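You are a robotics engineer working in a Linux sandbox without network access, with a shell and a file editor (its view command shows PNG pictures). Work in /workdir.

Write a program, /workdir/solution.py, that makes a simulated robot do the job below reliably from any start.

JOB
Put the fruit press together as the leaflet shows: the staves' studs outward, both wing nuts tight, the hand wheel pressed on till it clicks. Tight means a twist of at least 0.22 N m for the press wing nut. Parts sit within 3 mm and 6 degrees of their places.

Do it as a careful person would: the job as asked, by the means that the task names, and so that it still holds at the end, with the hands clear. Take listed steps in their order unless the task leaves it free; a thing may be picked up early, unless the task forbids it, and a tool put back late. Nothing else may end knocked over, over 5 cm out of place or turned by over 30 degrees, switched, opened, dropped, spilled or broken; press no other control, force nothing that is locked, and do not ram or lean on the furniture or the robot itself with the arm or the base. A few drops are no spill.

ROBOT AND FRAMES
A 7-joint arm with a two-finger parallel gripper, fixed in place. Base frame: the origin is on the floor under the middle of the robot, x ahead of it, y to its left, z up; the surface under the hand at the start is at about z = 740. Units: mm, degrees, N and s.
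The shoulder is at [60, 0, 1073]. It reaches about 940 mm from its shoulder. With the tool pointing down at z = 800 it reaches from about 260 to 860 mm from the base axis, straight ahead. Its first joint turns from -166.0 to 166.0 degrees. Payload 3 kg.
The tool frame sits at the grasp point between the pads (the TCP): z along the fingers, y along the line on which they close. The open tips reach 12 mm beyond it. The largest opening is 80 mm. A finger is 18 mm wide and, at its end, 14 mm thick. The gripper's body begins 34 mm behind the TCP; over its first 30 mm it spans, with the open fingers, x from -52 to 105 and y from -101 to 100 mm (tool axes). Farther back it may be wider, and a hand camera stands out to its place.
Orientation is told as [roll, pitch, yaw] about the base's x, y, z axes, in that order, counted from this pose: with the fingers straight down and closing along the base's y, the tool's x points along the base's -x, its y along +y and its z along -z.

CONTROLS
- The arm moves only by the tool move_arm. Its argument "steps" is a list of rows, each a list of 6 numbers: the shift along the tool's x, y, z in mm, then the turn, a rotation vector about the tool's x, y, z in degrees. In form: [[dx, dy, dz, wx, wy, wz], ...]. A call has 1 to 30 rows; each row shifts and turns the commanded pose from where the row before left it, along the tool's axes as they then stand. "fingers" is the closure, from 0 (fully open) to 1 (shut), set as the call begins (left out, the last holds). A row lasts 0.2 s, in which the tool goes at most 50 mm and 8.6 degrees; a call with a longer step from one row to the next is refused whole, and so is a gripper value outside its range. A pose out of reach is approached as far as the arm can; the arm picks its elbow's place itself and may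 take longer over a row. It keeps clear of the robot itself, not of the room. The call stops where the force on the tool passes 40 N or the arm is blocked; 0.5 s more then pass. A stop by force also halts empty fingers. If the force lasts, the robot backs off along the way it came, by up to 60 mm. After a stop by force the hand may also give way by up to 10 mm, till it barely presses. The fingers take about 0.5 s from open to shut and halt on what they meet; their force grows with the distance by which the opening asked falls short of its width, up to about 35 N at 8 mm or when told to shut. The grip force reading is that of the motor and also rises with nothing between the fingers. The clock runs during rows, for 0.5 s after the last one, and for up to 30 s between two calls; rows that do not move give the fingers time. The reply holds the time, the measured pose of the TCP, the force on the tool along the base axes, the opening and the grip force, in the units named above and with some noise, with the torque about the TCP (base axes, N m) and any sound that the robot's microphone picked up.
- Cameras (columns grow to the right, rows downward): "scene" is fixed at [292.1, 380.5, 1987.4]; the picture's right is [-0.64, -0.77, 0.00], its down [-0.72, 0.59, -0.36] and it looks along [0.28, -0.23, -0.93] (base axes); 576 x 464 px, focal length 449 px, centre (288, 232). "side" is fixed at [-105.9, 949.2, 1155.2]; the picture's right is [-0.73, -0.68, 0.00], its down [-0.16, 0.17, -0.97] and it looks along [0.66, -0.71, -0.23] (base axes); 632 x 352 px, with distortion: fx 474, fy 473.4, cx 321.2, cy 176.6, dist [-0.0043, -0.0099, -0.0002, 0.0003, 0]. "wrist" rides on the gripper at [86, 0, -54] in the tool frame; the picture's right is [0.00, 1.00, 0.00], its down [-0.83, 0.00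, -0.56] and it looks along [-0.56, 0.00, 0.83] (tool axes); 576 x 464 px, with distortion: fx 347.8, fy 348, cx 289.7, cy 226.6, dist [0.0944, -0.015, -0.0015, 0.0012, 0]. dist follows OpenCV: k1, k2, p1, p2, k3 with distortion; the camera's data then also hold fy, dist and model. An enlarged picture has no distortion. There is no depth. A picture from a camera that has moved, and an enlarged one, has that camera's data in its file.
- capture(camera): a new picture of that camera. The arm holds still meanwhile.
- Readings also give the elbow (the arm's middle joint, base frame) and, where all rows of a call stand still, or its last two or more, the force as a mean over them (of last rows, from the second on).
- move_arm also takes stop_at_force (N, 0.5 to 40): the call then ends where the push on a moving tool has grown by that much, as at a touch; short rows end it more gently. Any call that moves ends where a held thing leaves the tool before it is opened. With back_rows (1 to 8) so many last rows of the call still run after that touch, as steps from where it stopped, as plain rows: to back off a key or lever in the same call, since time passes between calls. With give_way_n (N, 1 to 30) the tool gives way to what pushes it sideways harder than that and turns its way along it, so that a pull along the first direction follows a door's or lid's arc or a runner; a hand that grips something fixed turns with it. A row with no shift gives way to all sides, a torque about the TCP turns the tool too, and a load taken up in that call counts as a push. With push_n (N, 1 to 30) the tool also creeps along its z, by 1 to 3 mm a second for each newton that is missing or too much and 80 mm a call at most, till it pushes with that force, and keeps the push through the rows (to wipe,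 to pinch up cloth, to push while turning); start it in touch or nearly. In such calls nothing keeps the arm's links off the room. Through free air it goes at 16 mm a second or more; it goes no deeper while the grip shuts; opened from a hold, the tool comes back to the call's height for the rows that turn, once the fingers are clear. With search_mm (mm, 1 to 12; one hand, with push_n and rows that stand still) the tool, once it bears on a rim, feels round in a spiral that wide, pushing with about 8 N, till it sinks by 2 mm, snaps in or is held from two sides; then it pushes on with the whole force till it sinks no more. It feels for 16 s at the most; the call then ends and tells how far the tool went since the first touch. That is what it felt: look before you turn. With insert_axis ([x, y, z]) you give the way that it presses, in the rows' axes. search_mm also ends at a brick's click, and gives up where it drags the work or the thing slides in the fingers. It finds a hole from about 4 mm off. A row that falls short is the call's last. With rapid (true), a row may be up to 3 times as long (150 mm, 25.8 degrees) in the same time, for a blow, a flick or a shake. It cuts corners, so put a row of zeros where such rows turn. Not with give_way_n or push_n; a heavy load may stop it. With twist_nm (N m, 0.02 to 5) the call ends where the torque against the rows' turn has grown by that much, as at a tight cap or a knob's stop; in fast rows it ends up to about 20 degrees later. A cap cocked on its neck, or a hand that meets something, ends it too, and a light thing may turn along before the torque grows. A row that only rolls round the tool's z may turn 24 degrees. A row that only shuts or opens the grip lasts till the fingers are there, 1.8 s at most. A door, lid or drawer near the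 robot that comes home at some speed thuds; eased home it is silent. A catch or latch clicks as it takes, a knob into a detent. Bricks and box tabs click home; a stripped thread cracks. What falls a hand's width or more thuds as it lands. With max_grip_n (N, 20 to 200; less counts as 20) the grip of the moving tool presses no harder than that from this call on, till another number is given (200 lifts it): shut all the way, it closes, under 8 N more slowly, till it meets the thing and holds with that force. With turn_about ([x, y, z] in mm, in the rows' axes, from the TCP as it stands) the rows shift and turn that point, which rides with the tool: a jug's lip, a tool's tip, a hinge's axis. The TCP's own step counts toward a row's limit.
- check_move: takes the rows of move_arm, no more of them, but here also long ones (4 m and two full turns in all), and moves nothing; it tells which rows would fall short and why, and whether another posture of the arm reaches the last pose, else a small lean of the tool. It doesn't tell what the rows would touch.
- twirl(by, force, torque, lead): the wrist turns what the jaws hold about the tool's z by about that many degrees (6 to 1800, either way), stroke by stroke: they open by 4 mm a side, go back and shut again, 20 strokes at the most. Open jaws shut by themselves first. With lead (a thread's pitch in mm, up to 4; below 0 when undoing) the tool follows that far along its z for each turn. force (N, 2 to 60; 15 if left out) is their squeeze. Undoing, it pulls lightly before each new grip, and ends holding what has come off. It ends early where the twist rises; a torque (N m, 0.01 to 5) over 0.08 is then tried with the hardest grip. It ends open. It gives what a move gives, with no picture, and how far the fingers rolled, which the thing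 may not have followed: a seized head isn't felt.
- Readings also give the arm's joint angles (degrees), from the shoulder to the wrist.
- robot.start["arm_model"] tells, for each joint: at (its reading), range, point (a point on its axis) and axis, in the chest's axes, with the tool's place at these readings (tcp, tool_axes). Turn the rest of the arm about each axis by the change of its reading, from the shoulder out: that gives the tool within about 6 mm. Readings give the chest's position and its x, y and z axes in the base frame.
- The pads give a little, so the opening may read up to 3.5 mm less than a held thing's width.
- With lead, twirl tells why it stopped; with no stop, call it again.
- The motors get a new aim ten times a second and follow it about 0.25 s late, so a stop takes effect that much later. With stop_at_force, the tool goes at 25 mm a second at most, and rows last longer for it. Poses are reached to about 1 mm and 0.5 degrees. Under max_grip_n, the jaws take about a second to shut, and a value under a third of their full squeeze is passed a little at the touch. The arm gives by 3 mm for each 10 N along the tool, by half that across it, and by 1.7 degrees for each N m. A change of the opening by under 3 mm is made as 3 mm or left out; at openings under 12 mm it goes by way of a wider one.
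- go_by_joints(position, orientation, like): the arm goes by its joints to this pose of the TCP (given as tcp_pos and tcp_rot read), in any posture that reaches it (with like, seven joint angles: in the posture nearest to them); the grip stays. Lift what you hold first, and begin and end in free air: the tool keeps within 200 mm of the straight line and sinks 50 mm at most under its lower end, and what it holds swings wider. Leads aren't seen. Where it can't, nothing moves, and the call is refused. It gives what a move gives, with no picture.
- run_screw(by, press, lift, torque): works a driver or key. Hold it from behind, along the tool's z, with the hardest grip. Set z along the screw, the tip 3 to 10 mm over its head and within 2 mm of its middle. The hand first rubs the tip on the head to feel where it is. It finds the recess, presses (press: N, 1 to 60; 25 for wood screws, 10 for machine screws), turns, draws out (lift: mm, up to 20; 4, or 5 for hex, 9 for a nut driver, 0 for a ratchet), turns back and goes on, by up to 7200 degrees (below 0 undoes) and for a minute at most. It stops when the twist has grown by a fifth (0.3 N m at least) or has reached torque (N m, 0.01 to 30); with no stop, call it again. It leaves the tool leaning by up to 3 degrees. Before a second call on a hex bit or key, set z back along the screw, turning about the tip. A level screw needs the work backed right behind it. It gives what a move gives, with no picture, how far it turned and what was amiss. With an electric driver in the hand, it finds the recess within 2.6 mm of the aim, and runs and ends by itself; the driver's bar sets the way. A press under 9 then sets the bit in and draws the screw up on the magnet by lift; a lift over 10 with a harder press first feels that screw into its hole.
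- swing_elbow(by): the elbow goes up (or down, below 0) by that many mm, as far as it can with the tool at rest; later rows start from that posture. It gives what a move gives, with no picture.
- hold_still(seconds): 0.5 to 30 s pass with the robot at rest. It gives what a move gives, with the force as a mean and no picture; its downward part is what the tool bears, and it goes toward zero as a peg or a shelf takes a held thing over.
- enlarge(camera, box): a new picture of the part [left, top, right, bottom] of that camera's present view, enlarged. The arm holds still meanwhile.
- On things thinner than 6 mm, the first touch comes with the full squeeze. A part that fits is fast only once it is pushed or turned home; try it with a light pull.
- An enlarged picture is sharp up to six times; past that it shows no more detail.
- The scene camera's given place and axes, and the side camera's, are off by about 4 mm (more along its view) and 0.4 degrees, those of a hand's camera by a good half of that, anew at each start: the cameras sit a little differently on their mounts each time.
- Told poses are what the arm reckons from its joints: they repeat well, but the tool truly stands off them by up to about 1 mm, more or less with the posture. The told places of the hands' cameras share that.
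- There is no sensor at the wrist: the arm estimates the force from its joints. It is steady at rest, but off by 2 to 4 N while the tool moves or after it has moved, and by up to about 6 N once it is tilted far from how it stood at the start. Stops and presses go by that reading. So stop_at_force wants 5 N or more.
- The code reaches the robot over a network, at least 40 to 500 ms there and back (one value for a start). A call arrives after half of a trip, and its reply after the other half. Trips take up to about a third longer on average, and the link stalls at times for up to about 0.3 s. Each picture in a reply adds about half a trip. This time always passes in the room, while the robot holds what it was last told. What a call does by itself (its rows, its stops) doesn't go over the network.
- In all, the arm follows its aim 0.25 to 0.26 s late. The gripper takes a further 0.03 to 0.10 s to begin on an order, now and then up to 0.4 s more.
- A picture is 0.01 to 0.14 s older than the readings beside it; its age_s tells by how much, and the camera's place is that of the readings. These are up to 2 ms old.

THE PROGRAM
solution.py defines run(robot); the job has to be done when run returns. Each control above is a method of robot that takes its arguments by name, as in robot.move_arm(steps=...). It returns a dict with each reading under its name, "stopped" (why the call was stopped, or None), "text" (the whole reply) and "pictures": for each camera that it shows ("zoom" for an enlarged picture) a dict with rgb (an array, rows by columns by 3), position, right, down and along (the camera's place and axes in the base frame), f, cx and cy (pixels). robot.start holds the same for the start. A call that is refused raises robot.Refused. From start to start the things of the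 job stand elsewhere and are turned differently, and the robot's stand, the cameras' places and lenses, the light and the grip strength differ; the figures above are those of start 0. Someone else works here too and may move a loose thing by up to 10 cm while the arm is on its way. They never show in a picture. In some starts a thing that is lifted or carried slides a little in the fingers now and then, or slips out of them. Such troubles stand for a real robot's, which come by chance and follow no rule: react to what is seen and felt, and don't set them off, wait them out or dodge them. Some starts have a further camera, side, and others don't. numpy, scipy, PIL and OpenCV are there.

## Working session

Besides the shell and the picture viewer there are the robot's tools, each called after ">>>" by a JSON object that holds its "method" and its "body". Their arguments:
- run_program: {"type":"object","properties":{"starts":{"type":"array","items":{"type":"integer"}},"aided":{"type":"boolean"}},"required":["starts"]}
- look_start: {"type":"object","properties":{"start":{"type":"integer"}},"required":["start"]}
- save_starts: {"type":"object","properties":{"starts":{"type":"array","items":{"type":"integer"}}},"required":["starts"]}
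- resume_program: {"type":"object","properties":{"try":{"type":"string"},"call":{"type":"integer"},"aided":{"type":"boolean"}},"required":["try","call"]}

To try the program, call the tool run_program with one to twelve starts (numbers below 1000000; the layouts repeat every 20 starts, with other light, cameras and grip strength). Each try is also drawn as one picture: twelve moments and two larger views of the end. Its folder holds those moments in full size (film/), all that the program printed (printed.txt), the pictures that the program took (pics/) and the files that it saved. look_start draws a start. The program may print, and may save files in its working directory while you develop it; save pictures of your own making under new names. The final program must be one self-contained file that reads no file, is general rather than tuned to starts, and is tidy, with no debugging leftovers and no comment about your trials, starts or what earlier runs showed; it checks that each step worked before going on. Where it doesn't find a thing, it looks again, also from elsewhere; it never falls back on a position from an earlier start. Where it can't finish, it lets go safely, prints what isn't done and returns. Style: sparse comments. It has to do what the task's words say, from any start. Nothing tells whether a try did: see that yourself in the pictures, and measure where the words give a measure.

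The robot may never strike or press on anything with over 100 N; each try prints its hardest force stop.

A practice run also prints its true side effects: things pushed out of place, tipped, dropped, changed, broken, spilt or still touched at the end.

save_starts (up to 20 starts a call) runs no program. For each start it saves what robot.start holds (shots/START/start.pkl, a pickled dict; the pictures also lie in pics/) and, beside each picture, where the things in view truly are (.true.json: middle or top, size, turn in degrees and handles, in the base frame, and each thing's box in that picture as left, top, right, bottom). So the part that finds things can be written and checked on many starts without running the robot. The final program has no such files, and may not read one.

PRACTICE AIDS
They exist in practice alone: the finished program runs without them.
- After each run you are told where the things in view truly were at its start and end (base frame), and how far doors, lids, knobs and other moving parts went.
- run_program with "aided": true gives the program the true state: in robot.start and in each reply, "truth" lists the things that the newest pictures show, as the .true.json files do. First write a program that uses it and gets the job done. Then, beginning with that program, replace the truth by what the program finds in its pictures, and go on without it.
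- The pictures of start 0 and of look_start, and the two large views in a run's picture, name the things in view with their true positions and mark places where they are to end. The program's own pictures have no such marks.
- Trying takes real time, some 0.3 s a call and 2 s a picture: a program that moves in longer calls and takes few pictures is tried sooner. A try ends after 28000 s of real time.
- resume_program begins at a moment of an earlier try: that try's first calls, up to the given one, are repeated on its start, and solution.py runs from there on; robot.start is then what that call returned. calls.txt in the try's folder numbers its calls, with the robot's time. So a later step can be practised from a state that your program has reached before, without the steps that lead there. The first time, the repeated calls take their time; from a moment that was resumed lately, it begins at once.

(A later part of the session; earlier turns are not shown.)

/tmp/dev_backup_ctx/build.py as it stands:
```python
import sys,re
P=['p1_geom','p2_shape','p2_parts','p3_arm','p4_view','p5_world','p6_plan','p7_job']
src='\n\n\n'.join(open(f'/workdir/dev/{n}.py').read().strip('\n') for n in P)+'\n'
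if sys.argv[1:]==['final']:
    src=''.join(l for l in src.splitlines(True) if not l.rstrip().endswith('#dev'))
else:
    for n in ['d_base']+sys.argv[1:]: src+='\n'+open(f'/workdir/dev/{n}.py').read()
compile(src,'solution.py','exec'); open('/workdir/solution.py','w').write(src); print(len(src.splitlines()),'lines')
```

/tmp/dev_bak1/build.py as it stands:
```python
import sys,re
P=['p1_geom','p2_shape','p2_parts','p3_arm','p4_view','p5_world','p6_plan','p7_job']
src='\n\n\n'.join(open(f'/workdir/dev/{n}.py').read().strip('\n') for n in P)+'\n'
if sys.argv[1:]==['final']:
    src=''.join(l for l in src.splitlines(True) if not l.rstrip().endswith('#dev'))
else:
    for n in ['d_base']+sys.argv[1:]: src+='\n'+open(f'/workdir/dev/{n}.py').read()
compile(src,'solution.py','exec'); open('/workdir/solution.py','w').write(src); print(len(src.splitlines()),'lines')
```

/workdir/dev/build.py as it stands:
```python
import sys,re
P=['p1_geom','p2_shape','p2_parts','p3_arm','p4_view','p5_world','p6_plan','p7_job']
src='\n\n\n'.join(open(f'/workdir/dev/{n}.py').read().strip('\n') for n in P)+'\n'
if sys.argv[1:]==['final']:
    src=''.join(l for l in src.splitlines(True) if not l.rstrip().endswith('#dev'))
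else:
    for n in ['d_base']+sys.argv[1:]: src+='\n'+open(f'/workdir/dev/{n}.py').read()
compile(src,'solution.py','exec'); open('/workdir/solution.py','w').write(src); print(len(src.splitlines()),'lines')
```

```bash
cd /workdir; cat dev/p4_view.py; ls runs/035_start2 | head -30; cat dev/heldstat.py
```

```text
# ---------------------------------------------------------------- pictures

# Bounds on brightness, red over green and green over blue, as logarithms against the table's colour.
TINTS = {
    "wood": ((-0.9, 0.06, 0.16), (1, 0.235, 0.48)),
    "brown": ((-1.6, 0.2, 0.06), (0.15, 0.42, 0.36)),
    "brass": ((-1.5, -0.05, 0.5), (1, 0.4, 3)),
    "red": ((-2, 0.42, -0.3), (1, 3, 0.3)),
    "black": ((-4, -0.15, -0.25), (-0.5, 0.1, 0.03)),
    "paper": ((0.25, -0.1, -0.12), (2, 0.08, 0.12)),
    "wicker": ((-2, 0.08, 0.26), (0.05, 0.4, 1.2)),
}


def shades(rgb):
    rgb = np.float32(rgb)
    burnt = np.clip((rgb - 240) / 12, 0, 1) * np.float32((30, 10, 0))
    r, g, b = np.moveaxis(np.log(rgb + burnt + 4), -1, 0)
    return np.stack([(r + g + b) / 3, r - g, g - b], axis=-1)


def table_shade(pictures):
    """The commonest colour."""
    found = np.vstack([shades(p[::6, ::6]).reshape(-1, 3) for p in pictures])
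    middle = np.median(found, axis=0)
    for reach in (0.1, 0.05, 0.03, 0.03):
        miss = norm(found[:, 1:] - middle[1:])
        middle = np.median(found[miss <= max(reach, np.percentile(miss, 5))], axis=0)
    return middle


class Camera:
    """What the pictures of a camera share: the error of its told place, and the table's shade."""

    def __init__(self, start, name="wrist"):
        picture = start["pictures"][name]
        self.mount = inv(tool_pose(start)) @ told_pose(picture)
        self.error = np.eye(4)
        self.table = table_shade([picture["rgb"]])
        self.plain = View(self, start["opening"], picture)

    def tinted(self, rgb, tint):
        low, high = np.float32(TINTS[tint]) + self.table
        found, pale = shades(rgb), np.clip((np.float32(rgb[..., :1]) - 205) / 30, 0, 1) * np.float32((0, 0.1, 0.07))
        return np.clip(np.minimum(found - low + pale, high - found) / np.float32((0.25, 0.05, 0.06)) + 0.5, 0, 1).prod(-1)


def told_pose(picture):
    axes = np.column_stack([picture[k] for k in ("right", "down", "along")])
    return pose(picture["position"], Rotation.from_matrix(axes).as_matrix())


class View:
    """An undistorted picture."""

    def __init__(self, camera, opening, picture):
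        self.camera, self.told = camera, told_pose(picture)
        self.tool = self.told @ inv(camera.mount)
        self.fingers = [Solid(apply(self.tool, f * (1.1, 1, 1) + (0, 0, 0.5))) for f in hand(opening)[:2]]
        self.f, self.middle = picture["f"], np.array([picture["cx"], picture["cy"]]) - 0.5
        self.rgb = np.ascontiguousarray(picture["rgb"], np.uint8)
        self.size = np.array(self.rgb.shape[1::-1])
        if picture.get("dist") is not None:
            lens = np.array([[self.f, 0, self.middle[0]], [0, picture["fy"], self.middle[1]], [0, 0, 1]])
            self.f *= max(1.0, 1 + picture["dist"][0] * 0.85 * (norm(self.size) / 2 / self.f) ** 2)
            ideal = np.array([[self.f, 0, self.middle[0]], [0, self.f, self.middle[1]], [0, 0, 1]])
            maps = cv2.initUndistortRectifyMap(lens, np.array(picture["dist"], float), None, ideal, self.rgb.shape[1::-1], cv2.CV_32FC1)
            self.rgb = cv2.remap(self.rgb, *maps, cv2.INTER_CUBIC, borderMode=cv2.BORDER_REPLICATE)

    @property
    def pose(self):
        return self.told @ self.camera.error

    @property
    def eye(self):
        return self.pose[:3, 3]

    def project(self, points):
        c = apply(inv(self.pose), points)
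        return self.f * c[..., :2] / np.maximum(c[..., 2:], 1) + self.middle, c[..., 2]

    def shows(self, points, border=3):
        uv, depth = self.project(points)
        ok = ((uv > border) & (uv < self.size - 1 - border)).all(-1) & (depth > 20)
        for finger in self.fingers:
            ok[ok] = ~finger.hides(points[ok], self.eye)
        return ok

    def outline(self, shape, T, others=()):
        """The indices and pixels of a shape's edge points that show."""
        index = np.flatnonzero(self.shows(apply(T, shape.points)))
        index = np.intersect1d(index, shape.seen(T, self.eye)) if len(index) else index
        points = apply(T, shape.points[index])
        keep = norm(np.cross(unit(points - self.eye), shape.tangents[index] @ T[:3, :3].T)) > 0.25
        for other, place in others:
            keep[keep] = ~other.hides(place, points[keep], self.eye)
        return index[keep], self.project(points[keep])[0]

    def edges(self, uv, normal, reach, tint, coloured):
        """Offsets in pixels and clearness of the four best edges across each point."""
        scale = float(np.clip(2.0 ** np.round(np.log2(reach / 8)), 1, 8))
        s = np.arange(-reach - 3 * scale, reach + 3.1 * scale, 0.5 * scale)
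        beside = np.array([-1.5, 0, 1.5])[:, None, None] * scale * (normal[:, ::-1] * (1, -1))[:, None, None]
        at = (uv[:, None, None] + beside + s[:, None] * normal[:, None, None]).reshape(-1, len(s), 2)
        low = np.clip(at.min((0, 1)) - 3 * scale, 0, self.size - 2).astype(int)
        high = np.maximum(at.max((0, 1)) + 3 * scale, low + 2).astype(int)
        soft = cv2.GaussianBlur(np.sqrt(np.float32(self.rgb[low[1]:high[1], low[0]:high[0]]) + 12) * 20, (0, 0), 0.7 * scale)
        strip = cv2.remap(soft, np.float32(at - low), None, cv2.INTER_LINEAR, borderMode=cv2.BORDER_REPLICATE).reshape(len(uv), 3, len(s), 3)
        mean = strip.mean(1)
        across = norm(mean[:, 5:-3] - mean[:, 3:-5])
        along = norm(strip[:, 2, 5:-5] - strip[:, 0, 5:-5]) / 3
        before, here, after = across[:, :-2], across[:, 1:-1], across[:, 2:]
        strength = np.where((here > before) & (here >= after), np.maximum(here - 1.5 * along, 0), 0)
        offset = s[5:-5] + 0.25 * scale * (before - after) / np.minimum(before - 2 * here + after, -1e-6)
        own = np.ones_like(strength)
        if coloured.any():
            inner = self.camera.tinted((mean[coloured, :-8] / 20) ** 2 - 12, tint)
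            own[coloured] = 0.15 + 0.85 * np.maximum(inner[:, :-2], inner[:, 2:])
        best = np.argsort(-strength * own, axis=1)[:, :4]
        offset, strength, own = (np.take_along_axis(a, best, 1) for a in (offset, strength, own))
        lead = np.sqrt(strength * own / ((strength * own).max(1, keepdims=True) + 1e-6))
        return offset, np.clip((strength - 1.5) / 4, 0, 1) * lead * own

    def evidence(self, shape, T, others, reach):
        """Edge points with their outward directions, the edges found beside them (mm), their clearness and mm per pixel."""
        index, uv = self.outline(shape, T, others)
        if len(index) < 4:
            return None
        points, R = apply(T, shape.points[index]), T[:3, :3]
        out = unit(np.cross(points - self.eye, shape.tangents[index] @ R.T))
        out[((shape.n1[index] + shape.n2[index]) @ R.T * out).sum(1) < 0] *= -1
        run = unit(self.project(points + 0.1 * shape.tangents[index] @ R.T)[0] - uv)[:, ::-1] * (1, -1)
        rate = ((self.project(points + 0.1 * out)[0] - uv) * run).sum(1) * 10
        pixel = 1 / np.abs(rate)
        offset, clear = self.edges(uv, run * np.sign(rate)[:, None], max(3, 1.5 * reach / pixel.mean()), shape.tint, shape.coloured[index])
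        return points, out, offset * pixel[:, None], clear, pixel

    def mask(self, bodies, margin):
        """0 where convex bodies, given by their corners, show, else 1."""
        clear = np.ones(self.rgb.shape[:2], np.float32)
        for corners in bodies:
            uv, depth = self.project(corners)
            if depth.min() > 20:
                cv2.fillConvexPoly(clear, cv2.convexHull(np.int32(uv.round())), 0)
        return cv2.erode(clear, np.ones((2 * margin + 1,) * 2))

    def features(self, tint, blur, known):
        """Per pixel: the edge's doubled heading as a vector, the tint, and whether the fingers leave it free."""
        soft = cv2.GaussianBlur(np.sqrt(np.float32(self.rgb) + 12) * 20, (0, 0), 0.8)
        gx, gy = np.gradient(soft, axis=(1, 0))
        edge = ((gx - 1j * gy) ** 2).sum(-1)
        edge *= np.exp(2j * np.radians(heading(self.pose[:3, 0]))) / (np.abs(edge) + 25)
        colour = self.camera.tinted(self.rgb, tint) if tint else edge.real * 0
        layers = np.dstack([np.dstack([edge.real, edge.imag, colour]) * self.mask(known, 1)[..., None], np.ones_like(colour)])
        return cv2.GaussianBlur(np.float32(layers * self.mask([f.corners for f in self.fingers], 7)[..., None]), (0, 0), blur)


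def twist(x):
    return pose(x[:3], rot(x[3:]))


def levers(frame, points, directions):
    """How far a small shift and turn (degrees) in a frame moves points along directions."""
    return np.hstack([directions @ frame[:3, :3], np.radians(np.cross(points - frame[:3, 3], directions)) @ frame[:3, :3]])


def fit(shape, T, views, doubt, reaches, others=(), frame=None, calibrate=False):
    """Moves a shape onto the edges in the views and tells how well it then matches, from 0 to 1.

    doubt gives the pose's uncertainty along and about the axes of frame; reaches the search widths in mm."""
    frame = pose(apply(T, shape.centre)) if frame is None else frame
    slack = [0.4 if len(views) > 1 else 1e-3] * 3 * len(views)
    prior = 1 / np.array([*doubt, *((2.5,) * 3 + (0.3,) * 3 if calibrate else (1e-3,) * 6), *slack]) ** 2
    total = np.zeros(len(prior))
    for reach in reaches:
        terms = []
        for k, view in enumerate(views):
            place = moved(T, total[12 + 3 * k:15 + 3 * k])
            found = view.evidence(shape, place, others, reach)
            if found:
                points, out, *rest = found
                J = np.zeros((len(points), len(prior)))
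                J[:, :6], J[:, 6:12], J[:, 12 + 3 * k:15 + 3 * k] = levers(frame, points, out), -levers(view.pose, points, out), out
                terms.append((J, *rest))
        if not terms:
            return T, 0.0
        J, offset, clear, pixel = (np.concatenate(t) for t in zip(*terms))
        x = np.zeros(len(prior))
        for share in (1, 0.7, 0.5, 0.4, 0.3):
            spread = np.maximum(reach * share, 0.6 * pixel)
            miss = offset - (J @ x)[:, None]
            weight = clear / (1 + (miss / spread[:, None]) ** 2) ** 2
            best = np.arange(len(J)), weight.argmax(1)
            w = 0.15 * weight[best] / np.maximum(spread, 0.3) ** 2
            x += np.linalg.solve(J.T @ (J * w[:, None]) + np.diag(prior), J.T @ (w * miss[best]) - prior * (total + x))
        total += x
        T = frame @ twist(x[:6]) @ inv(frame) @ T
        if calibrate:
            views[0].camera.error = views[0].camera.error @ twist(x[6:12])
    miss = (offset - (J @ x)[:, None]) / np.maximum(1.5 * pixel, 0.7)[:, None]
    return T, float((clear / (1 + miss ** 2) ** 2).max(1).sum() / (len(J) + 10))


def template(shape, rest, eye):
    """Level edge points of a shape at rest: place, outward direction, and whether its tint ends there."""
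    index = shape.seen(rest, eye)
    points, run = apply(rest, shape.points[index]), shape.tangents[index] @ rest[:3, :3].T
    level = np.abs(run[:, 2]) < 0.9
    points, out = points[level], unit(np.cross(run[level], Z))
    step = max(3.0, shape.radius / 25)
    beyond = points + 400 * unit(points - eye)
    ahead, behind = (shape.hides(rest, beyond + s * step * out, eye, shape.tinted) for s in (1, -1))
    side = (behind * 1.0 - ahead) * bool(shape.tint)
    some = np.unique(np.linspace(0, len(points) - 1, 150).astype(int))
    return points[some], out[some], side[some], step


def search(shape, rest, views, middle, reach, count, headings=(0, 360), known=(), eye=(-30, -20, 3000)):
    """The likeliest poses of a shape that rests within reach of a point on the table, with their scores."""
    points, out, side, step = template(shape, rest, np.array(eye, float))
    pad = int(norm(points[:, :2]).max() / step) + 3
    n = np.ceil(np.asarray(reach) / step).astype(int) * np.ones(2, int)
    xs, ys = (middle[k] + step * np.arange(-n[k] - pad, n[k] + pad + 1) for k in (0, 1))
    levels = np.round(points[:, 2] / (3 * step)) * 3 * step
    grid = np.stack([*np.meshgrid(xs, ys, indexing="ij"), np.zeros((len(xs), len(ys)))], axis=-1)
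    sums = {z: np.zeros((len(xs), len(ys), 4), np.float32) for z in set(levels)}
    for view in views:
        features = view.features(shape.tint, 0.6 * step * view.f / (view.eye[2] - middle[2]), known)
        for z in sums:
            uv, depth = view.project(grid + Z * (middle[2] + z))
            sums[z] += cv2.remap(features, np.float32(np.where(depth[..., None] > 50, uv, -9)), None, cv2.INTER_LINEAR)
    maps = {z: np.ascontiguousarray(np.moveaxis(s[..., :3] / np.maximum(s[..., 3:], min(1.5, 0.7 * len(views))), -1, 0)) for z, s in sums.items()}

    def cut(layer, at):
        i, j = np.round(at[:2] / step).astype(int) + pad
        return layer[i:i + 2 * n[0] + 1, j:j + 2 * n[1] + 1]

    yaws = np.linspace(*headings, int(np.ceil(np.ptp(headings) * (pad - 2) / 150)), endpoint=False)
    best, turned = np.full(2 * n + 1, -9, np.float32), np.zeros(2 * n + 1)
    for yaw in yaws:
        R, score = rot(Z * yaw), np.zeros(2 * n + 1, np.float32)
        for p, o, s, z in zip(points @ R.T, out @ R.T, side, levels):
            c, d = float(o[0] ** 2 - o[1] ** 2) / len(points), float(2 * o[0] * o[1]) / len(points)
            score += c * cut(maps[z][0], p) + d * cut(maps[z][1], p)
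            if s:
                score += (cut(maps[z][2], p - step * o) - cut(maps[z][2], p + step * o)) * float(s / np.abs(side).sum())
        turned[score > best] = yaw
        best = np.maximum(best, score)
    peaks = np.argwhere(best == ndimage.maximum_filter(best, 7))
    peaks = peaks[np.argsort(-best[tuple(peaks.T)])[:count]]
    return [(float(best[i, j]), flat(xs[i + pad], ys[j + pad], middle[2], turned[i, j]) @ rest) for i, j in peaks]


calls.txt
ck127.pkl
ck149.pkl
ck176.pkl
ck197.pkl
ck264.pkl
ck40.pkl
ck63.pkl
ck97.pkl
film
film.png
held110.pkl
held118.pkl
held140.pkl
held161.pkl
held169.pkl
held188.pkl
held209.pkl
held226.pkl
held243.pkl
held247.pkl
held253.pkl
held259.pkl
held35.pkl
held54.pkl
held77.pkl
held92.pkl
log.txt
pics
printed.txt
import sys,re,glob,numpy as np
np.set_printoptions(precision=1,suppress=True,linewidth=200)
vec=lambda s:[np.array(v.split(),float) for v in re.findall(r'\[([^\]]*)\]',s)]
n=0
for run in sys.argv[1:]:
  for f in sorted(glob.glob(f'/workdir/runs/{run}*/log.txt')):
    L=open(f).read().split('\n'); fresh=False
    for i,l in enumerate(L):
        if 'gripped' in l: fresh=True; g=l.split('gripped ')[1].split()[1]
        if ' in hand ' in l and fresh and 'truth' in L[i+1]:
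            fresh=False; n+=1; d,r=vec(l); e=vec(L[i+1])[0]; a,b=map(float,L[i+1].split('tilt ')[1].split()[0].split('/'))
            if np.linalg.norm(d)>3.3 or abs(r).max()>2.6 or np.linalg.norm(e)>3.3 or abs(a-b)>2.6: print(f.split('/')[-2][4:],g,re.sub(' +',' ',l.split(' ',1)[1].replace('in hand ','')),'err',e,a,b)
print(n)
```

```bash
cd /workdir; python3 dev/build.py; wc -l solution.py; python3 -c "import ast;ast.parse(open('solution.py').read())"
```

```text
1864 lines
1864 solution.py
```

>>> {"method": "run_program", "body": {"starts": [11,12,13,14,15,16,17,18,19], "aided": true}}

```text
start 11: the program ran to its end; ended at 1314 s after 844 calls; force stops 0; side effects: none; picture: runs/036_start11/film.png
truly, at the start (base frame, mm): stave ring middle [547.0, -272.0, 751.0], turned -80.0 degrees; basket stave middle [650.0, 208.0, 759.0], turned -85.0 degrees; basket stave middle [836.0, 252.0, 746.0], turned -7.0 degrees; basket stave middle [686.0, 558.0, 746.0], turned 90.0 degrees; basket stave middle [821.0, 132.0, 746.0], turned -157.0 degrees; basket stave middle [500.0, 293.0, 758.0], turned 125.0 degrees; basket stave middle [474.0, 356.0, 746.0], turned 75.0 degrees; basket stave middle [707.0, 430.0, 753.0], turned -36.0 degrees; basket stave middle [565.0, -14.0, 751.0], turned -61.0 degrees; basket hoop middle [778.0, -200.0, 749.0], turned 4.0 degrees; press yoke middle [811.0, 445.0, 789.0], turned -90.0 degrees; post sleeve middle [715.0, 385.0, 810.0], turned -90.0 degrees; post sleeve middle [715.0, 285.0, 810.0], turned -90.0 degrees; press wing nut middle [594.0, -422.0, 749.0], turned -4.0 degrees; press wing nut middle [498.0, -93.0, 749.0], turned -89.0 degrees; hand wheel middle [767.0, -389.0, 755.0],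 turned 139.0 degrees
truly, at the end (base frame, mm): stave ring middle [690.0, 50.0, 791.0], turned 0.0 degrees; basket stave middle [745.0, 73.0, 834.0], turned 113.0 degrees; basket stave middle [635.0, 26.0, 834.0], turned -68.0 degrees; basket stave middle [667.0, 105.0, 834.0], turned -157.0 degrees; basket stave middle [713.0, 105.0, 834.0], turned 157.0 degrees; basket stave middle [745.0, 27.0, 834.0], turned 68.0 degrees; basket stave middle [713.0, -6.0, 834.0], turned 23.0 degrees; basket stave middle [635.0, 72.0, 834.0], turned -112.0 degrees; basket stave middle [667.0, -6.0, 834.0], turned -23.0 degrees; basket hoop middle [689.0, 50.0, 871.0], turned 90.0 degrees; press yoke middle [690.0, 49.0, 939.0], turned -90.0 degrees; post sleeve middle [689.0, -62.0, 855.0], turned -113.0 degrees; post sleeve middle [690.0, 162.0, 855.0], turned -109.0 degrees; press wing nut middle [690.0, 162.0, 945.0], turned -172.0 degrees; press wing nut middle [690.0, -62.0, 945.0], turned -13.0 degrees; hand wheel middle [690.0, 49.0, 986.0], turned 180.0 degrees
The press is put together.

start 12: the program ran to its end; ended at 1055 s after 622 calls; force stops 0; side effects: none; picture: runs/036_start12/film.png
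truly, at the start (base frame, mm): stave ring middle [464.0, 6.0, 751.0], turned -121.0 degrees; basket stave middle [553.0, 533.0, 754.0], turned -170.0 degrees; basket stave middle [528.0, 452.0, 749.0], turned -124.0 degrees; basket stave middle [515.0, 158.0, 746.0], turned -75.0 degrees; basket stave middle [429.0, 258.0, 746.0], turned 75.0 degrees; basket stave middle [510.0, 328.0, 747.0], turned 45.0 degrees; basket stave middle [508.0, 642.0, 746.0], turned -67.0 degrees; basket stave middle [579.0, 260.0, 750.0], turned 175.0 degrees; basket stave middle [824.0, 106.0, 750.0], turned -103.0 degrees; basket hoop middle [797.0, -126.0, 749.0], turned -4.0 degrees; press yoke middle [821.0, 444.0, 789.0], turned -89.0 degrees; post sleeve middle [715.0, 485.0, 810.0], turned -90.0 degrees; post sleeve middle [715.0, 385.0, 810.0], turned -90.0 degrees; press wing nut middle [429.0, -133.0, 749.0], turned 118.0 degrees; press wing nut middle [475.0, -200.0, 749.0], turned -65.0 degrees; hand wheel middle [641.0, -218.0, 755.0], turned 1.0 degrees
truly, at the end (base frame, mm): stave ring middle [690.0, 150.0, 791.0], turned 180.0 degrees; basket stave middle [746.0, 127.0, 834.0], turned 67.0 degrees; basket stave middle [667.0, 94.0, 834.0], turned -23.0 degrees; basket stave middle [635.0, 127.0, 834.0], turned -68.0 degrees; basket stave middle [713.0, 205.0, 834.0], turned 157.0 degrees; basket stave middle [667.0, 205.0, 834.0], turned -158.0 degrees; basket stave middle [746.0, 173.0, 834.0], turned 112.0 degrees; basket stave middle [635.0, 173.0, 834.0], turned -113.0 degrees; basket stave middle [713.0, 95.0, 834.0], turned 21.0 degrees; basket hoop middle [690.0, 149.0, 871.0], turned 90.0 degrees; press yoke middle [821.0, 444.0, 789.0], turned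 -89.0 degrees; post sleeve middle [626.0, 384.0, 778.0], turned -146.0 degrees; post sleeve middle [690.0, 38.0, 855.0], turned -128.0 degrees; press wing nut middle [429.0, -133.0, 749.0], turned 118.0 degrees; press wing nut middle [475.0, -200.0, 749.0], turned -65.0 degrees; hand wheel middle [641.0, -218.0, 755.0], turned 1.0 degrees
Trying again: a part slipped.
Trying again: a part slipped.
Stopped because a sleeve wasn't found. Not done: sleeve 2, yoke, wing nut 1, wing nut 2, hand wheel.

start 13: the program ran to its end; ended at 1630 s after 975 calls; force stops 0; side effects: none; picture: runs/036_start13/film.png
truly, at the start (base frame, mm): stave ring middle [258.0, -378.0, 751.0], turned 48.0 degrees; basket stave middle [684.0, -77.0, 750.0], turned 153.0 degrees; basket stave middle [626.0, -107.0, 751.0], turned 11.0 degrees; basket stave middle [449.0, -198.0, 746.0], turned -162.0 degrees; basket stave middle [800.0, -244.0, 753.0], turned -66.0 degrees; basket stave middle [641.0, -290.0, 754.0], turned 52.0 degrees; basket stave middle [934.0, -110.0, 746.0], turned -24.0 degrees; basket stave middle [748.0, -516.0, 746.0], turned -165.0 degrees; basket stave middle [642.0, -563.0, 746.0], turned -12.0 degrees; basket hoop middle [480.0, -638.0, 749.0], turned -149.0 degrees; press yoke middle [845.0, -322.0, 789.0], turned -135.0 degrees; post sleeve middle [813.0, -198.0, 810.0], turned -135.0 degrees; post sleeve middle [742.0, -269.0, 810.0], turned -135.0 degrees; press wing nut middle [113.0, -518.0, 749.0], turned -41.0 degrees; press wing nut middle [160.0, -751.0, 749.0], turned -8.0 degrees; hand wheel middle [249.0, -639.0, 755.0], turned -123.0 degrees
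truly, at the end (base frame, mm): stave ring middle [559.0, -418.0, 791.0], turned 135.0 degrees; basket stave middle [503.0, -441.0, 834.0], turned -68.0 degrees; basket stave middle [581.0, -362.0, 834.0], turned 158.0 degrees; basket stave middle [536.0, -473.0, 834.0], turned -22.0 degrees; basket stave middle [503.0, -395.0, 834.0], turned -112.0 degrees; basket stave middle [614.0, -395.0, 834.0], turned 113.0 degrees; basket stave middle [581.0, -473.0, 834.0], turned 23.0 degrees; basket stave middle [614.0, -441.0, 834.0], turned 68.0 degrees; basket stave middle [535.0, -363.0, 834.0], turned -158.0 degrees; basket hoop middle [559.0, -417.0, 871.0], turned -135.0 degrees; press yoke middle [559.0, -417.0, 939.0], turned -135.0 degrees; post sleeve middle [638.0, -338.0, 855.0], turned -112.0 degrees; post sleeve middle [480.0, -497.0, 855.0], turned -168.0 degrees; press wing nut middle [479.0, -496.0, 945.0], turned 126.0 degrees; press wing nut middle [638.0, -338.0, 945.0], turned 145.0 degrees; hand wheel middle [559.0, -417.0, 986.0], turned -45.0 degrees
The press is put together.

start 14: the program ran to its end; ended at 1144 s after 657 calls; force stops 7, the hardest at 46 N; side effects: none; picture: runs/036_start14/film.png
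truly, at the start (base frame, mm): stave ring middle [376.0, -140.0, 751.0], turned -18.0 degrees; basket stave middle [432.0, 309.0, 746.0], turned 57.0 degrees; basket stave middle [681.0, 278.0, 766.0], turned -21.0 degrees; basket stave middle [473.0, 452.0, 746.0], turned -66.0 degrees; basket stave middle [532.0, -20.0, 746.0], turned 4.0 degrees; basket stave middle [816.0, 437.0, 746.0], turned 31.0 degrees; basket stave middle [610.0, 439.0, 799.0], turned 0.0 degrees; basket stave middle [441.0, 73.0, 746.0], turned -14.0 degrees; basket stave middle [530.0, 110.0, 746.0], turned 151.0 degrees; basket hoop middle [768.0, -144.0, 749.0], turned 149.0 degrees; press yoke middle [896.0, 170.0, 789.0], turned -105.0 degrees; post sleeve middle [715.0, 435.0, 810.0], turned -90.0 degrees; post sleeve middle [715.0, 335.0, 810.0], turned -90.0 degrees; press wing nut middle [620.0, -156.0, 749.0], turned -116.0 degrees; press wing nut middle [467.0, -286.0, 749.0], turned 5.0 degrees; hand wheel middle [702.0, -383.0, 755.0], turned 86.0 degrees
truly, at the end (base frame, mm): stave ring middle [690.0, 100.0, 791.0], turned 0.0 degrees; basket stave middle [746.0, 78.0, 834.0], turned 67.0 degrees; basket stave middle [635.0, 123.0, 834.0], turned -113.0 degrees; basket stave middle [667.0, 45.0, 834.0], turned -23.0 degrees; basket stave middle [713.0, 155.0, 834.0], turned 157.0 degrees; basket stave middle [746.0, 123.0, 834.0], turned 113.0 degrees; basket stave middle [535.0, 21.0, 843.0], turned -28.0 degrees; basket stave middle [667.0, 156.0, 834.0], turned -157.0 degrees; basket stave middle [714.0, 45.0, 834.0], turned 23.0 degrees; basket hoop middle [768.0, -144.0, 749.0], turned 149.0 degrees; press yoke middle [896.0, 170.0, 789.0], turned -105.0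 degrees; post sleeve middle [624.0, -38.0, 852.0], turned -36.0 degrees; post sleeve middle [391.0, -456.0, 802.0], turned 137.0 degrees; press wing nut middle [620.0, -156.0, 749.0], turned -116.0 degrees; press wing nut middle [467.0, -286.0, 749.0], turned 5.0 degrees; hand wheel middle [702.0, -383.0, 755.0], turned 86.0 degrees
Trying again: a part slipped.
Trying again: the arm didn't get there.
Trying again: the arm didn't get there.
Trying again: a part slipped.
Trying again: the stave doesn't go in.
Stopped because a stave wasn't found. Not done: stave 8, hoop, sleeve 1, sleeve 2, yoke, wing nut 1, wing nut 2, hand wheel.

start 15: the program ran to its end; ended at 1392 s after 903 calls; force stops 0; side effects: none; picture: runs/036_start15/film.png
truly, at the start (base frame, mm): stave ring middle [509.0, -107.0, 751.0], turned 23.0 degrees; basket stave middle [531.0, 388.0, 749.0], turned -169.0 degrees; basket stave middle [683.0, 498.0, 750.0], turned -162.0 degrees; basket stave middle [841.0, 184.0, 746.0], turned -33.0 degrees; basket stave middle [391.0, 389.0, 746.0], turned -78.0 degrees; basket stave middle [567.0, 200.0, 750.0], turned -152.0 degrees; basket stave middle [621.0, 543.0, 747.0], turned -24.0 degrees; basket stave middle [460.0, 523.0, 746.0], turned 150.0 degrees; basket stave middle [455.0, 197.0, 746.0], turned 152.0 degrees; basket hoop middle [750.0, -188.0, 749.0], turned 8.0 degrees; press yoke middle [819.0, 384.0, 789.0], turned -91.0 degrees; post sleeve middle [715.0, 435.0, 810.0], turned -90.0 degrees; post sleeve middle [715.0, 335.0, 810.0], turned -90.0 degrees; press wing nut middle [575.0, -242.0, 749.0], turned -18.0 degrees; press wing nut middle [630.0, -371.0, 749.0], turned 165.0 degrees; hand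 wheel middle [834.0, 5.0, 755.0], turned 74.0 degrees
truly, at the end (base frame, mm): stave ring middle [691.0, 100.0, 791.0], turned 90.0 degrees; basket stave middle [668.0, 45.0, 834.0], turned -23.0 degrees; basket stave middle [635.0, 78.0, 834.0], turned -67.0 degrees; basket stave middle [746.0, 123.0, 834.0], turned 112.0 degrees; basket stave middle [746.0, 77.0, 834.0], turned 68.0 degrees; basket stave middle [668.0, 156.0, 834.0], turned -157.0 degrees; basket stave middle [713.0, 45.0, 834.0], turned 23.0 degrees; basket stave middle [635.0, 123.0, 834.0], turned -113.0 degrees; basket stave middle [713.0, 156.0, 834.0], turned 157.0 degrees; basket hoop middle [690.0, 101.0, 871.0], turned 90.0 degrees; press yoke middle [690.0, 101.0, 939.0], turned -90.0 degrees; post sleeve middle [690.0, -12.0, 855.0], turned -83.0 degrees; post sleeve middle [690.0, 212.0, 855.0], turned -97.0 degrees; press wing nut middle [690.0, -12.0, 945.0], turned 166.0 degrees; press wing nut middle [690.0, 212.0, 945.0], turned -175.0 degrees; hand wheel middle [690.0, 101.0, 986.0], turned 0.0 degrees
The press is put together.

start 16: the program ran to its end; ended at 1476 s after 860 calls; force stops 0; side effects: none; picture: runs/036_start16/film.png
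truly, at the start (base frame, mm): stave ring middle [472.0, -19.0, 751.0], turned -56.0 degrees; basket stave middle [453.0, 340.0, 746.0], turned -94.0 degrees; basket stave middle [520.0, 268.0, 747.0], turned 155.0 degrees; basket stave middle [857.0, 42.0, 746.0], turned 135.0 degrees; basket stave middle [549.0, 119.0, 790.0], turned 25.0 degrees; basket stave middle [558.0, 269.0, 765.0], turned -29.0 degrees; basket stave middle [681.0, 453.0, 746.0], turned 110.0 degrees; basket stave middle [383.0, 144.0, 746.0], turned -176.0 degrees; basket stave middle [832.0, 123.0, 746.0], turned -13.0 degrees; basket hoop middle [721.0, -249.0, 749.0], turned 174.0 degrees; press yoke middle [817.0, 292.0, 789.0], turned -90.0 degrees; post sleeve middle [715.0, 335.0, 810.0], turned -90.0 degrees; post sleeve middle [715.0, 235.0, 810.0], turned -90.0 degrees; press wing nut middle [755.0, -537.0, 749.0], turned 45.0 degrees; press wing nut middle [588.0, -218.0, 749.0], turned -166.0 degrees; hand wheel middle [760.0, -421.0, 755.0], turned -78.0 degrees
truly, at the end (base frame, mm): stave ring middle [690.0, 0.0, 791.0], turned -45.0 degrees; basket stave middle [714.0, 56.0, 834.0], turned 157.0 degrees; basket stave middle [635.0, -22.0, 834.0], turned -67.0 degrees; basket stave middle [746.0, -22.0, 834.0], turned 67.0 degrees; basket stave middle [745.0, 23.0, 834.0], turned 113.0 degrees; basket stave middle [635.0, 24.0, 834.0], turned -113.0 degrees; basket stave middle [667.0, -55.0, 834.0], turned -22.0 degrees; basket stave middle [713.0, -55.0, 834.0], turned 23.0 degrees; basket stave middle [667.0, 56.0, 834.0], turned -158.0 degrees; basket hoop middle [691.0, 1.0, 871.0], turned -91.0 degrees; press yoke middle [691.0, 0.0, 939.0], turned -90.0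 degrees; post sleeve middle [690.0, 112.0, 855.0], turned -112.0 degrees; post sleeve middle [691.0, -112.0, 855.0], turned -112.0 degrees; press wing nut middle [690.0, 112.0, 945.0], turned -4.0 degrees; press wing nut middle [690.0, -112.0, 945.0], turned 148.0 degrees; hand wheel middle [691.0, 0.0, 986.0], turned -90.0 degrees
The press is put together.

start 17: the program ran to its end; ended at 1595 s after 903 calls; force stops 0; side effects: none; picture: runs/036_start17/film.png
truly, at the start (base frame, mm): stave ring middle [464.0, 64.0, 751.0], turned -7.0 degrees; basket stave middle [792.0, 495.0, 746.0], turned -39.0 degrees; basket stave middle [443.0, 256.0, 752.0], turned -41.0 degrees; basket stave middle [469.0, 509.0, 746.0], turned -55.0 degrees; basket stave middle [614.0, 587.0, 746.0], turned 17.0 degrees; basket stave middle [518.0, 351.0, 747.0], turned 10.0 degrees; basket stave middle [509.0, 232.0, 746.0], turned 87.0 degrees; basket stave middle [721.0, 500.0, 752.0], turned -59.0 degrees; basket stave middle [842.0, 393.0, 746.0], turned -173.0 degrees; basket hoop middle [776.0, -163.0, 749.0], turned -5.0 degrees; press yoke middle [899.0, 190.0, 789.0], turned 127.0 degrees; post sleeve middle [715.0, 435.0, 810.0], turned -90.0 degrees; post sleeve middle [715.0, 335.0, 810.0], turned -90.0 degrees; press wing nut middle [422.0, -301.0, 749.0], turned -94.0 degrees; press wing nut middle [550.0, -316.0, 749.0], turned -61.0 degrees; hand wheel middle [724.0, -333.0, 755.0], turned 7.0 degrees
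truly, at the end (base frame, mm): stave ring middle [690.0, 100.0, 791.0], turned 45.0 degrees; basket stave middle [667.0, 155.0, 834.0], turned -158.0 degrees; basket stave middle [635.0, 77.0, 834.0], turned -68.0 degrees; basket stave middle [713.0, 44.0, 834.0], turned 22.0 degrees; basket stave middle [713.0, 155.0, 834.0], turned 157.0 degrees; basket stave middle [635.0, 122.0, 834.0], turned -112.0 degrees; basket stave middle [746.0, 77.0, 834.0], turned 68.0 degrees; basket stave middle [668.0, 44.0, 834.0], turned -23.0 degrees; basket stave middle [746.0, 123.0, 834.0], turned 112.0 degrees; basket hoop middle [691.0, 100.0, 871.0], turned 90.0 degrees; press yoke middle [690.0, 100.0, 939.0], turned 90.0 degrees; post sleeve middle [690.0, 212.0, 855.0], turned -22.0 degrees; post sleeve middle [689.0, -12.0, 855.0], turned -7.0 degrees; press wing nut middle [690.0, -12.0, 945.0], turned -5.0 degrees; press wing nut middle [690.0, 212.0, 945.0], turned 7.0 degrees; hand wheel middle [690.0, 100.0, 986.0], turned 0.0 degrees
Trying again: a part slipped.
Trying again: a part slipped.
Trying again: a part slipped.
Trying again: a part slipped.
The press is put together.

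start 18: the program ran to its end; ended at 1331 s after 873 calls; force stops 0; side effects: none; picture: runs/036_start18/film.png
truly, at the start (base frame, mm): stave ring middle [478.0, -342.0, 751.0], turned -4.0 degrees; basket stave middle [706.0, 102.0, 752.0], turned -106.0 degrees; basket stave middle [755.0, 256.0, 751.0], turned -19.0 degrees; basket stave middle [620.0, 60.0, 746.0], turned 99.0 degrees; basket stave middle [466.0, -85.0, 746.0], turned 159.0 degrees; basket stave middle [567.0, -45.0, 751.0], turned -122.0 degrees; basket stave middle [930.0, 19.0, 746.0], turned -94.0 degrees; basket stave middle [499.0, 206.0, 746.0], turned 9.0 degrees; basket stave middle [437.0, 128.0, 746.0], turned -2.0 degrees; basket hoop middle [746.0, -333.0, 749.0], turned -78.0 degrees; press yoke middle [825.0, 170.0, 789.0], turned -90.0 degrees; post sleeve middle [698.0, 278.0, 810.0], turned -90.0 degrees; post sleeve middle [698.0, 178.0, 810.0], turned -90.0 degrees; press wing nut middle [784.0, -461.0, 749.0], turned 15.0 degrees; press wing nut middle [482.0, -569.0, 749.0], turned -73.0 degrees; hand wheel middle [724.0, -566.0, 755.0], turned 153.0 degrees
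truly, at the end (base frame, mm): stave ring middle [690.0, -100.0, 791.0], turned 0.0 degrees; basket stave middle [635.0, -124.0, 834.0], turned -68.0 degrees; basket stave middle [713.0, -155.0, 834.0], turned 22.0 degrees; basket stave middle [635.0, -78.0, 834.0], turned -113.0 degrees; basket stave middle [713.0, -45.0, 834.0], turned 157.0 degrees; basket stave middle [745.0, -123.0, 834.0], turned 67.0 degrees; basket stave middle [745.0, -78.0, 834.0], turned 112.0 degrees; basket stave middle [667.0, -156.0, 834.0], turned -23.0 degrees; basket stave middle [668.0, -45.0, 834.0], turned -158.0 degrees; basket hoop middle [689.0, -100.0, 871.0], turned -90.0 degrees; press yoke middle [691.0, -100.0, 939.0], turned -90.0 degrees; post sleeve middle [690.0, -211.0, 855.0], turned -37.0 degrees; post sleeve middle [690.0, 11.0, 855.0], turned -82.0 degrees; press wing nut middle [690.0, 12.0, 945.0], turned -20.0 degrees; press wing nut middle [690.0, -212.0, 945.0], turned -30.0 degrees; hand wheel middle [691.0, -100.0, 986.0], turned 180.0 degrees
Trying again: a part slipped.
The press is put together.

start 19: the program ran to its end; ended at 1301 s after 841 calls; force stops 0; side effects: none; picture: runs/036_start19/film.png
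truly, at the start (base frame, mm): stave ring middle [456.0, 44.0, 751.0], turned 55.0 degrees; basket stave middle [546.0, 355.0, 749.0], turned 50.0 degrees; basket stave middle [500.0, 289.0, 746.0], turned 86.0 degrees; basket stave middle [584.0, 688.0, 746.0], turned -104.0 degrees; basket stave middle [547.0, 209.0, 746.0], turned 150.0 degrees; basket stave middle [678.0, 354.0, 748.0], turned 90.0 degrees; basket stave middle [623.0, 488.0, 798.0], turned -103.0 degrees; basket stave middle [894.0, 253.0, 746.0], turned 4.0 degrees; basket stave middle [525.0, 559.0, 751.0], turned 90.0 degrees; basket hoop middle [711.0, -53.0, 749.0], turned 4.0 degrees; press yoke middle [825.0, 470.0, 789.0], turned -90.0 degrees; post sleeve middle [715.0, 535.0, 810.0], turned -90.0 degrees; post sleeve middle [715.0, 435.0, 810.0], turned -90.0 degrees; press wing nut middle [845.0, -92.0, 749.0], turned -74.0 degrees; press wing nut middle [398.0, -197.0, 749.0], turned 116.0 degrees; hand wheel middle [687.0, -308.0, 755.0], turned 77.0 degrees
truly, at the end (base frame, mm): stave ring middle [690.0, 200.0, 791.0], turned 90.0 degrees; basket stave middle [713.0, 144.0, 834.0], turned 23.0 degrees; basket stave middle [745.0, 223.0, 834.0], turned 113.0 degrees; basket stave middle [713.0, 255.0, 834.0], turned 158.0 degrees; basket stave middle [635.0, 176.0, 834.0], turned -67.0 degrees; basket stave middle [667.0, 144.0, 834.0], turned -22.0 degrees; basket stave middle [667.0, 255.0, 834.0], turned -157.0 degrees; basket stave middle [745.0, 177.0, 834.0], turned 68.0 degrees; basket stave middle [634.0, 223.0, 834.0], turned -112.0 degrees; basket hoop middle [690.0, 200.0, 871.0], turned 90.0 degrees; press yoke middle [689.0, 200.0, 939.0], turned -90.0 degrees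; post sleeve middle [690.0, 312.0, 855.0], turned -97.0 degrees; post sleeve middle [690.0, 88.0, 855.0], turned -171.0 degrees; press wing nut middle [690.0, 88.0, 945.0], turned 6.0 degrees; press wing nut middle [690.0, 312.0, 945.0], turned -168.0 degrees; hand wheel middle [689.0, 200.0, 986.0], turned 90.0 degrees
Trying again: a part slipped.
Trying again: a part slipped.
The press is put together.
```

```bash
cd /workdir; grep -nE "STEP|SLIP|LOST|BLOCKED|TROUBLE|MET|PUT|MOVE|DRAG" runs/036_start12/log.txt | cut -c1-120 | tail -22
```

```text
221:567 c313 p75 MOVE stave [ 415.6 -355.6  790. ] cost 3.6 w 9 G [ 0.   0.  91.5] [ 0.  0. -1.] z [ 0.  0. -1.] -> [668
238:601 c334 p79 STEP stave 6
242:604 c336 p80 MOVE stave [528.4 452.  749.3] cost 6.0 w 36 G [ 0.  -9.5 76.5] [ 0.   0.8 -0.6] z [ 0.6 -0.4 -0.7] -> 
251:627 c351 p82 MOVE stave [414.3 344.7 790. ] cost 3.2 w 9 G [ 0.   0.  91.5] [ 0.  0. -1.] z [ 0.  0. -1.] -> [668.5 
269:657 c372 p87 STEP stave 7
273:661 c374 p88 MOVE stave [577.4 260.7 746. ] cost 7.9 w 36 G [  0.  -11.9  87. ] [ 0.   0.9 -0.5] z [-0.  -0.4 -0.9] 
282:684 c389 p90 MOVE stave [415.6 345.6 790. ] cost 2.9 w 9 G [-3.7  0.  92.9] [-0.2  0.  -1. ] z [-0.1 -0.1 -1. ] -> [
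298:712 c407 p93 STEP stave 8
302:715 c410 p94 MOVE stave [483.6 173.7 747.4] cost 8.9 w 36 G [ 0.  -9.5 88.5] [ 0.   0.8 -0.6] z [ 0.6 -0.2 -0.8] -> 
308:721 c413 p95 MOVE stave [484.2 174.6 747.1] cost 10.2 w 36 G [ 0.  12.  64.5] [ 0.  -0.8 -0.6] z [ 0.6 -0.2 -0.8] ->
317:744 c428 p97 MOVE stave [415.5 343.9 790. ] cost 3.4 w 9 G [ 3.7  0.  92.9] [ 0.2  0.  -1. ] z [ 0.  -0.2 -1. ] -> [
333:771 c446 p100 STEP hoop
336:776 c449 p101 MOVE hoop [ 797.  -125.6  749.2] cost 7.0 w 3.80 G [26.9 58.6 17.4] [ 0.3 -0.1 -0.9] z [ 0.2  0.3 -0.9
344:797 c464 p103 MOVE hoop [ 389.9 -381.   749. ] cost 1.6 w 7.60 G [85.4  0.  16.9] [ 0.3  0.  -0.9] z [-0.   0.3 -0.9
360:823 c484 p107 STEP sleeve 1
363:827 c486 p108 MOVE sleeve [716.1 384.8 809.7] cost 4.1 w 22 G [  0.   0. 128.] [ 0.  0. -1.] z [ 0.  0. -1.] -> [690
379:864 c505 p111 STEP sleeve 2
382:868 c509 p112 MOVE sleeve [715.9 485.  810.5] cost 4.9 w 22 G [  3.6   1.  129.4] [ 0.2  0.  -1. ] z [ 0.2  0.1 -1. 
388:882 c518 p113 BLOCKED a part slipped
389:882 c518 p113 SLIP sleeve [ 712.5  299.3 1120.8]
390:882 c518 p113 LOST sleeve [708.3 300.4 760. ]
391:1051 c621 p164 TROUBLE a sleeve wasn't found
```

```bash
cd /workdir; grep -E "STEP|SLIP|LOST|BLOCKED|TROUBLE|MET|PUT|MOVE|DRAG|TEXT" runs/036_start14/log.txt | grep -v "stops so far: [0-9]*, the hardest at [0-9]* N$" | tr -s ' ' | cut -c1-170 | tail -64
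```

```text
174 c69 p18 MOVE stave [762.8 383.6 746.8] cost 17.7 w 36 G [ 0. -11.4 85.6] [ 0. 0.9 -0.3] z [-0. 0.3 -1. ] -> [363.6 619.6 740.2] [0. 0. 1.]
183 c73 p19 MOVE stave [763.6 382.4 746.3] cost 25.3 w 36 G [ 0. -13.9 73.6] [ 0. 0.9 -0.3] z [-0. 0.3 -1. ] -> [363.6 619.6 740.2] [0. 0. 1.]
211 c89 p21 STEP stave ring
222 c92 p22 MOVE ring [ 374.4 -141.6 751.3] cost 3.9 w 16.85 G [ 53.8 -19.7 26.9] [ 0.1 0.3 -0.9] z [-0. 0.3 -0.9] -> [690.4 99.3 780. ] [ 0. -0. 1.]
246 c110 p25 STEP stave 1
246 c110 p25 MOVE stave [365.6 619.6 790. ] cost 2.4 w 9 G [ 3.7 0. 92.9] [ 0.2 0. -1. ] z [ 0. -0.2 -1. ] -> [743.3 121.2 784. ] [ 0. -0. 1.]
254 c114 p26 LOST stave [365.6 619.6 790. ]
264 c120 p29 MOVE stave [610.3 438.7 799.9] cost 3.2 w 9 G [ 2.4 0. 93.9] [ 0.3 0. -0.9] z [-0.3 0. -0.9] -> [743.3 121.2 784. ] [ 0. -0. 1.]
278 c128 p30 TEXT move_arm heard: thud, thud / stopped in row 13: the held thing left the tool; the commanded pose is now the measured one
278 c128 p30 BLOCKED a part slipped
278 c128 p30 SLIP stave [ 699. 289.5 1037.6]
278 c128 p30 LOST stave [708.2 296.1 760. ]
287 c134 p33 MOVE stave [470.8 449.2 745.6] cost 9.1 w 36 G [ 0. -9.5 64.5] [ 0. 0.8 -0.6] z [ 0.5 0.3 -0.8] -> [392.3 471.2 740.1] [0. 0. 1.]
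294 c137 p34 MOVE stave [471.8 450.5 749. ] cost 13.1 w 36 G [ 0. -9.4 75. ] [ 0. 0.9 -0.5] z [-0.5 -0.2 -0.8] -> [392.3 468. 740.1] [0. 0. 1.]
313 c145 p36 MOVE stave [413. 618.3 745.8] cost 9.5 w 36 G [ 0. -9.4 75. ] [ 0. 0.9 -0.5] z [-0.4 0. -0.9] -> [367.4 618. 740.2] [0. 0. 1.]
335 c159 p38 MOVE stave [365.3 620.3 790. ] cost 2.1 w 9 G [-3.7 0. 92.9] [-0.2 0. -1. ] z [-0.1 -0.1 -1. ] -> [743.3 121.2 784. ] [ 0. -0. 1.]
361 c178 p41 STEP stave 2
368 c181 p42 MOVE stave [433.2 307.7 746.3] cost 7.5 w 36 G [ 0. -9.1 77.9] [ 0. 0.6 -0.8] z [-0.6 0.4 -0.7] -> [392.1 268. 740.1] [0. 0. 1.]
395 c196 p44 MOVE stave [390.4 269.2 790. ] cost 3.7 w 9 G [-2.4 0. 93.9] [-0.3 0. -0.9] z [-0.2 -0.2 -0.9] -> [743.2 77.4 784. ] [ 0. -0. 1.]
421 c214 p47 STEP stave 3
427 c217 p48 MOVE stave [531.9 -21.2 745.9] cost 6.9 w 36 G [ 0. -9.1 89.9] [ 0. 0.6 -0.8] z [-0. 0.7 -0.7] -> [ 465.2 -132.7 740.1] [0. 0. 1.]
449 c231 p50 MOVE stave [ 465.4 -131.2 790. ] cost 2.2 w 9 G [-2.4 0. 93.9] [-0.3 0. -0.9] z [-0.3 -0. -0.9] -> [712.3 152.1 784. ] [ 0. -0. 1.]
474 c249 p53 STEP stave 4
480 c252 p54 MOVE stave [530.4 109.4 747. ] cost 4.9 w 36 G [ 0. -10.4 25.7] [0. 1. 0.2] z [ 0.1 0.2 -1. ] -> [465.5 269.5 749.1] [-1. 0. 0.]
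502 c269 p57 MOVE stave [413.8 268.4 746.2] cost 8.7 w 36 G [ 0. -9.5 64.5] [ 0. 0.8 -0.6] z [ 0.6 0. -0.8] -> [417.1 271.1 740.1] [0. 0. 1.]
526 c284 p59 MOVE stave [414.4 270.3 790. ] cost 3.3 w 9 G [ 1. 0. 94.4] [ 0.5 0. -0.9] z [-0.4 0.4 -0.9] -> [712.3 46.5 784. ] [ 0. -0. 1.]
554 c300 p61 TEXT move_arm the tool went since the first touch: [-3.7, -1.2, -17.7] / stopped in row 2: it sank and bears again, or is held from two sides; the commanded 
557 c304 p62 STEP stave 5
564 c307 p63 MOVE stave [441.3 71.8 746.9] cost 8.9 w 36 G [ 0. -9.4 35. ] [ 0. 0.9 -0.5] z [ 0.1 0.4 -0.9] -> [415.5 271.8 740.1] [0. 0. 1.]
585 c321 p65 MOVE stave [415.2 269.8 790. ] cost 4.2 w 9 G [ 2.4 0. 93.9] [ 0.3 0. -0.9] z [-0.3 -0. -0.9] -> [668.6 152.2 784. ] [ 0. -0. 1.]
613 c338 p68 STEP stave 6
613 c338 p68 MOVE stave [680.8 277.6 763.8] cost 14.1 w 36 G [ 0. 11.9 21. ] [ 0. -0.9 -0.5] z [-0.2 -0.5 -0.8] -> [380.2 234.2 744.6] [0.7 0.7 0. ]
620 c341 p69 LOST stave [680.8 277.6 763.8]
668 c367 p81 MOVE stave [618.5 424.5 803. ] cost 5.3 w 9 G [ 0. 0. 91.5] [ 0. 0. -1.] z [ 0. 0. -1.] -> [668.5 46.5 784. ] [ 0. -0. 1.]
671 c370 p82 MOVE stave [619.8 421.4 802.4] cost 3.2 w 9 G [ 0. 0. 91.5] [ 0. 0. -1.] z [ 0. 0. -1.] -> [668.5 46.5 784. ] [ 0. -0. 1.]
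691 c379 p83 TEXT move_arm stopped in row 4: the force on the tool passed its limit at 45 N (the readings are from after the stop); the commanded pose is now the measured
691 c379 p83 MET [ 672.1 53.2 1046.8] [668.5 46.5 903.5] [ 18. 11.9 -13.2 107.6 0.2 59. 27.7] [ 4.4 10.5 -0. 104. 0. 65.5 26.9]
693 c380 p83 BLOCKED the arm didn't get there
693 c380 p83 PUT AWAY stave
701 c387 p84 MOVE stave [423.9 271.1 790. ] cost 1.9 w 9 G [ 0. 0. 91.5] [ 0. 0. -1.] z [ 0. 0. -1.] -> [668.5 46.5 784. ] [ 0. -0. 1.]
715 c396 p85 TEXT move_arm stopped in row 5: the force on the tool passed its limit at 44 N (the readings are from after the stop); the commanded pose is now the measured
715 c396 p85 MET [672.4 44.4 946.7] [668.5 46.5 903.5] [ 15. 19.4 -11.5 112.4 5.1 47.8 23.4] [ 4.4 14.2 -0. 109.7 0. 56.1 26.9]
716 c397 p85 BLOCKED the arm didn't get there
716 c397 p85 PUT AWAY stave
718 c398 p85 TEXT move_arm stopped in row 4: the held thing left the tool; the commanded pose is now the measured one
718 c398 p85 BLOCKED a part slipped
718 c398 p85 SLIP stave [610.6 137.5 996.9]
718 c398 p85 LOST stave [609.5 136.2 760. ]
828 c455 p113 MOVE stave [470.2 450.3 746.4] cost 8.7 w 36 G [ 0. -9.1 89.9] [ 0. 0.6 -0.8] z [ 0.7 0.3 -0.7] -> [392.2 371.2 740.1] [0. 0. 1.]
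854 c470 p115 MOVE stave [391. 369.8 790. ] cost 2.4 w 9 G [ 0. 0. 91.5] [ 0. 0. -1.] z [ 0. 0. -1.] -> [668.5 46.5 784. ] [ 0. -0. 1.]
891 c500 p119 TEXT move_arm stopped in row 6: the force on the tool passed its limit at 40 N (the readings are from after the stop); the commanded pose is now the measure
896 c506 p120 TEXT move_arm stopped in row 3: the force on the tool passed its limit at 42 N (the readings are from after the stop); the commanded pose is now the measure
902 c513 p121 TEXT move_arm stopped in row 3: the force on the tool passed its limit at 46 N (the readings are from after the stop); the commanded pose is now the measure
908 c519 p122 TEXT move_arm stopped in row 1: the force on the tool passed its limit at 40 N (the readings are from after the stop); the commanded pose is now the measure
912 c522 p122 BLOCKED the stave doesn't go in
912 c522 p122 PUT AWAY stave
923 c529 p123 MOVE stave [415.4 344.8 790. ] cost 1.3 w 9 G [ 0. 0. 91.5] [ 0. 0. -1.] z [ 0. 0. -1.] -> [668.5 46.5 784. ] [ 0. -0. 1.]
931 c535 p124 TEXT move_arm stopped in row 1: the force on the tool passed its limit at 40 N (the readings are from after the stop); the commanded pose is now the measure
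961 c561 p128 STEP stave 7
965 c564 p129 DRAG stave [815.2 216.3 747. ] 9.8 to [799.6 274.3 747. ] 30.00 [ 0.3 -0.6 -0.8] False
993 c575 p130 MOVE stave [794.3 273.7 746.9] cost 12.5 w 36 G [ 0. 11.9 75. ] [ 0. -0.9 -0.5] z [ 0.3 -0.4 -0.9] -> [414. 346.1 740.1] [0. 0. 1.]
1017 c589 p132 MOVE stave [416. 344.1 790. ] cost 2.5 w 9 G [ 2.4 0. 93.9] [ 0.3 0. -0.9] z [-0.2 -0.2 -0.9] -> [637.6 121.3 784. ] [ 0. -0. 1.]
1043 c607 p135 STEP stave 8
1134 c656 p159 TROUBLE a stave wasn't found
```

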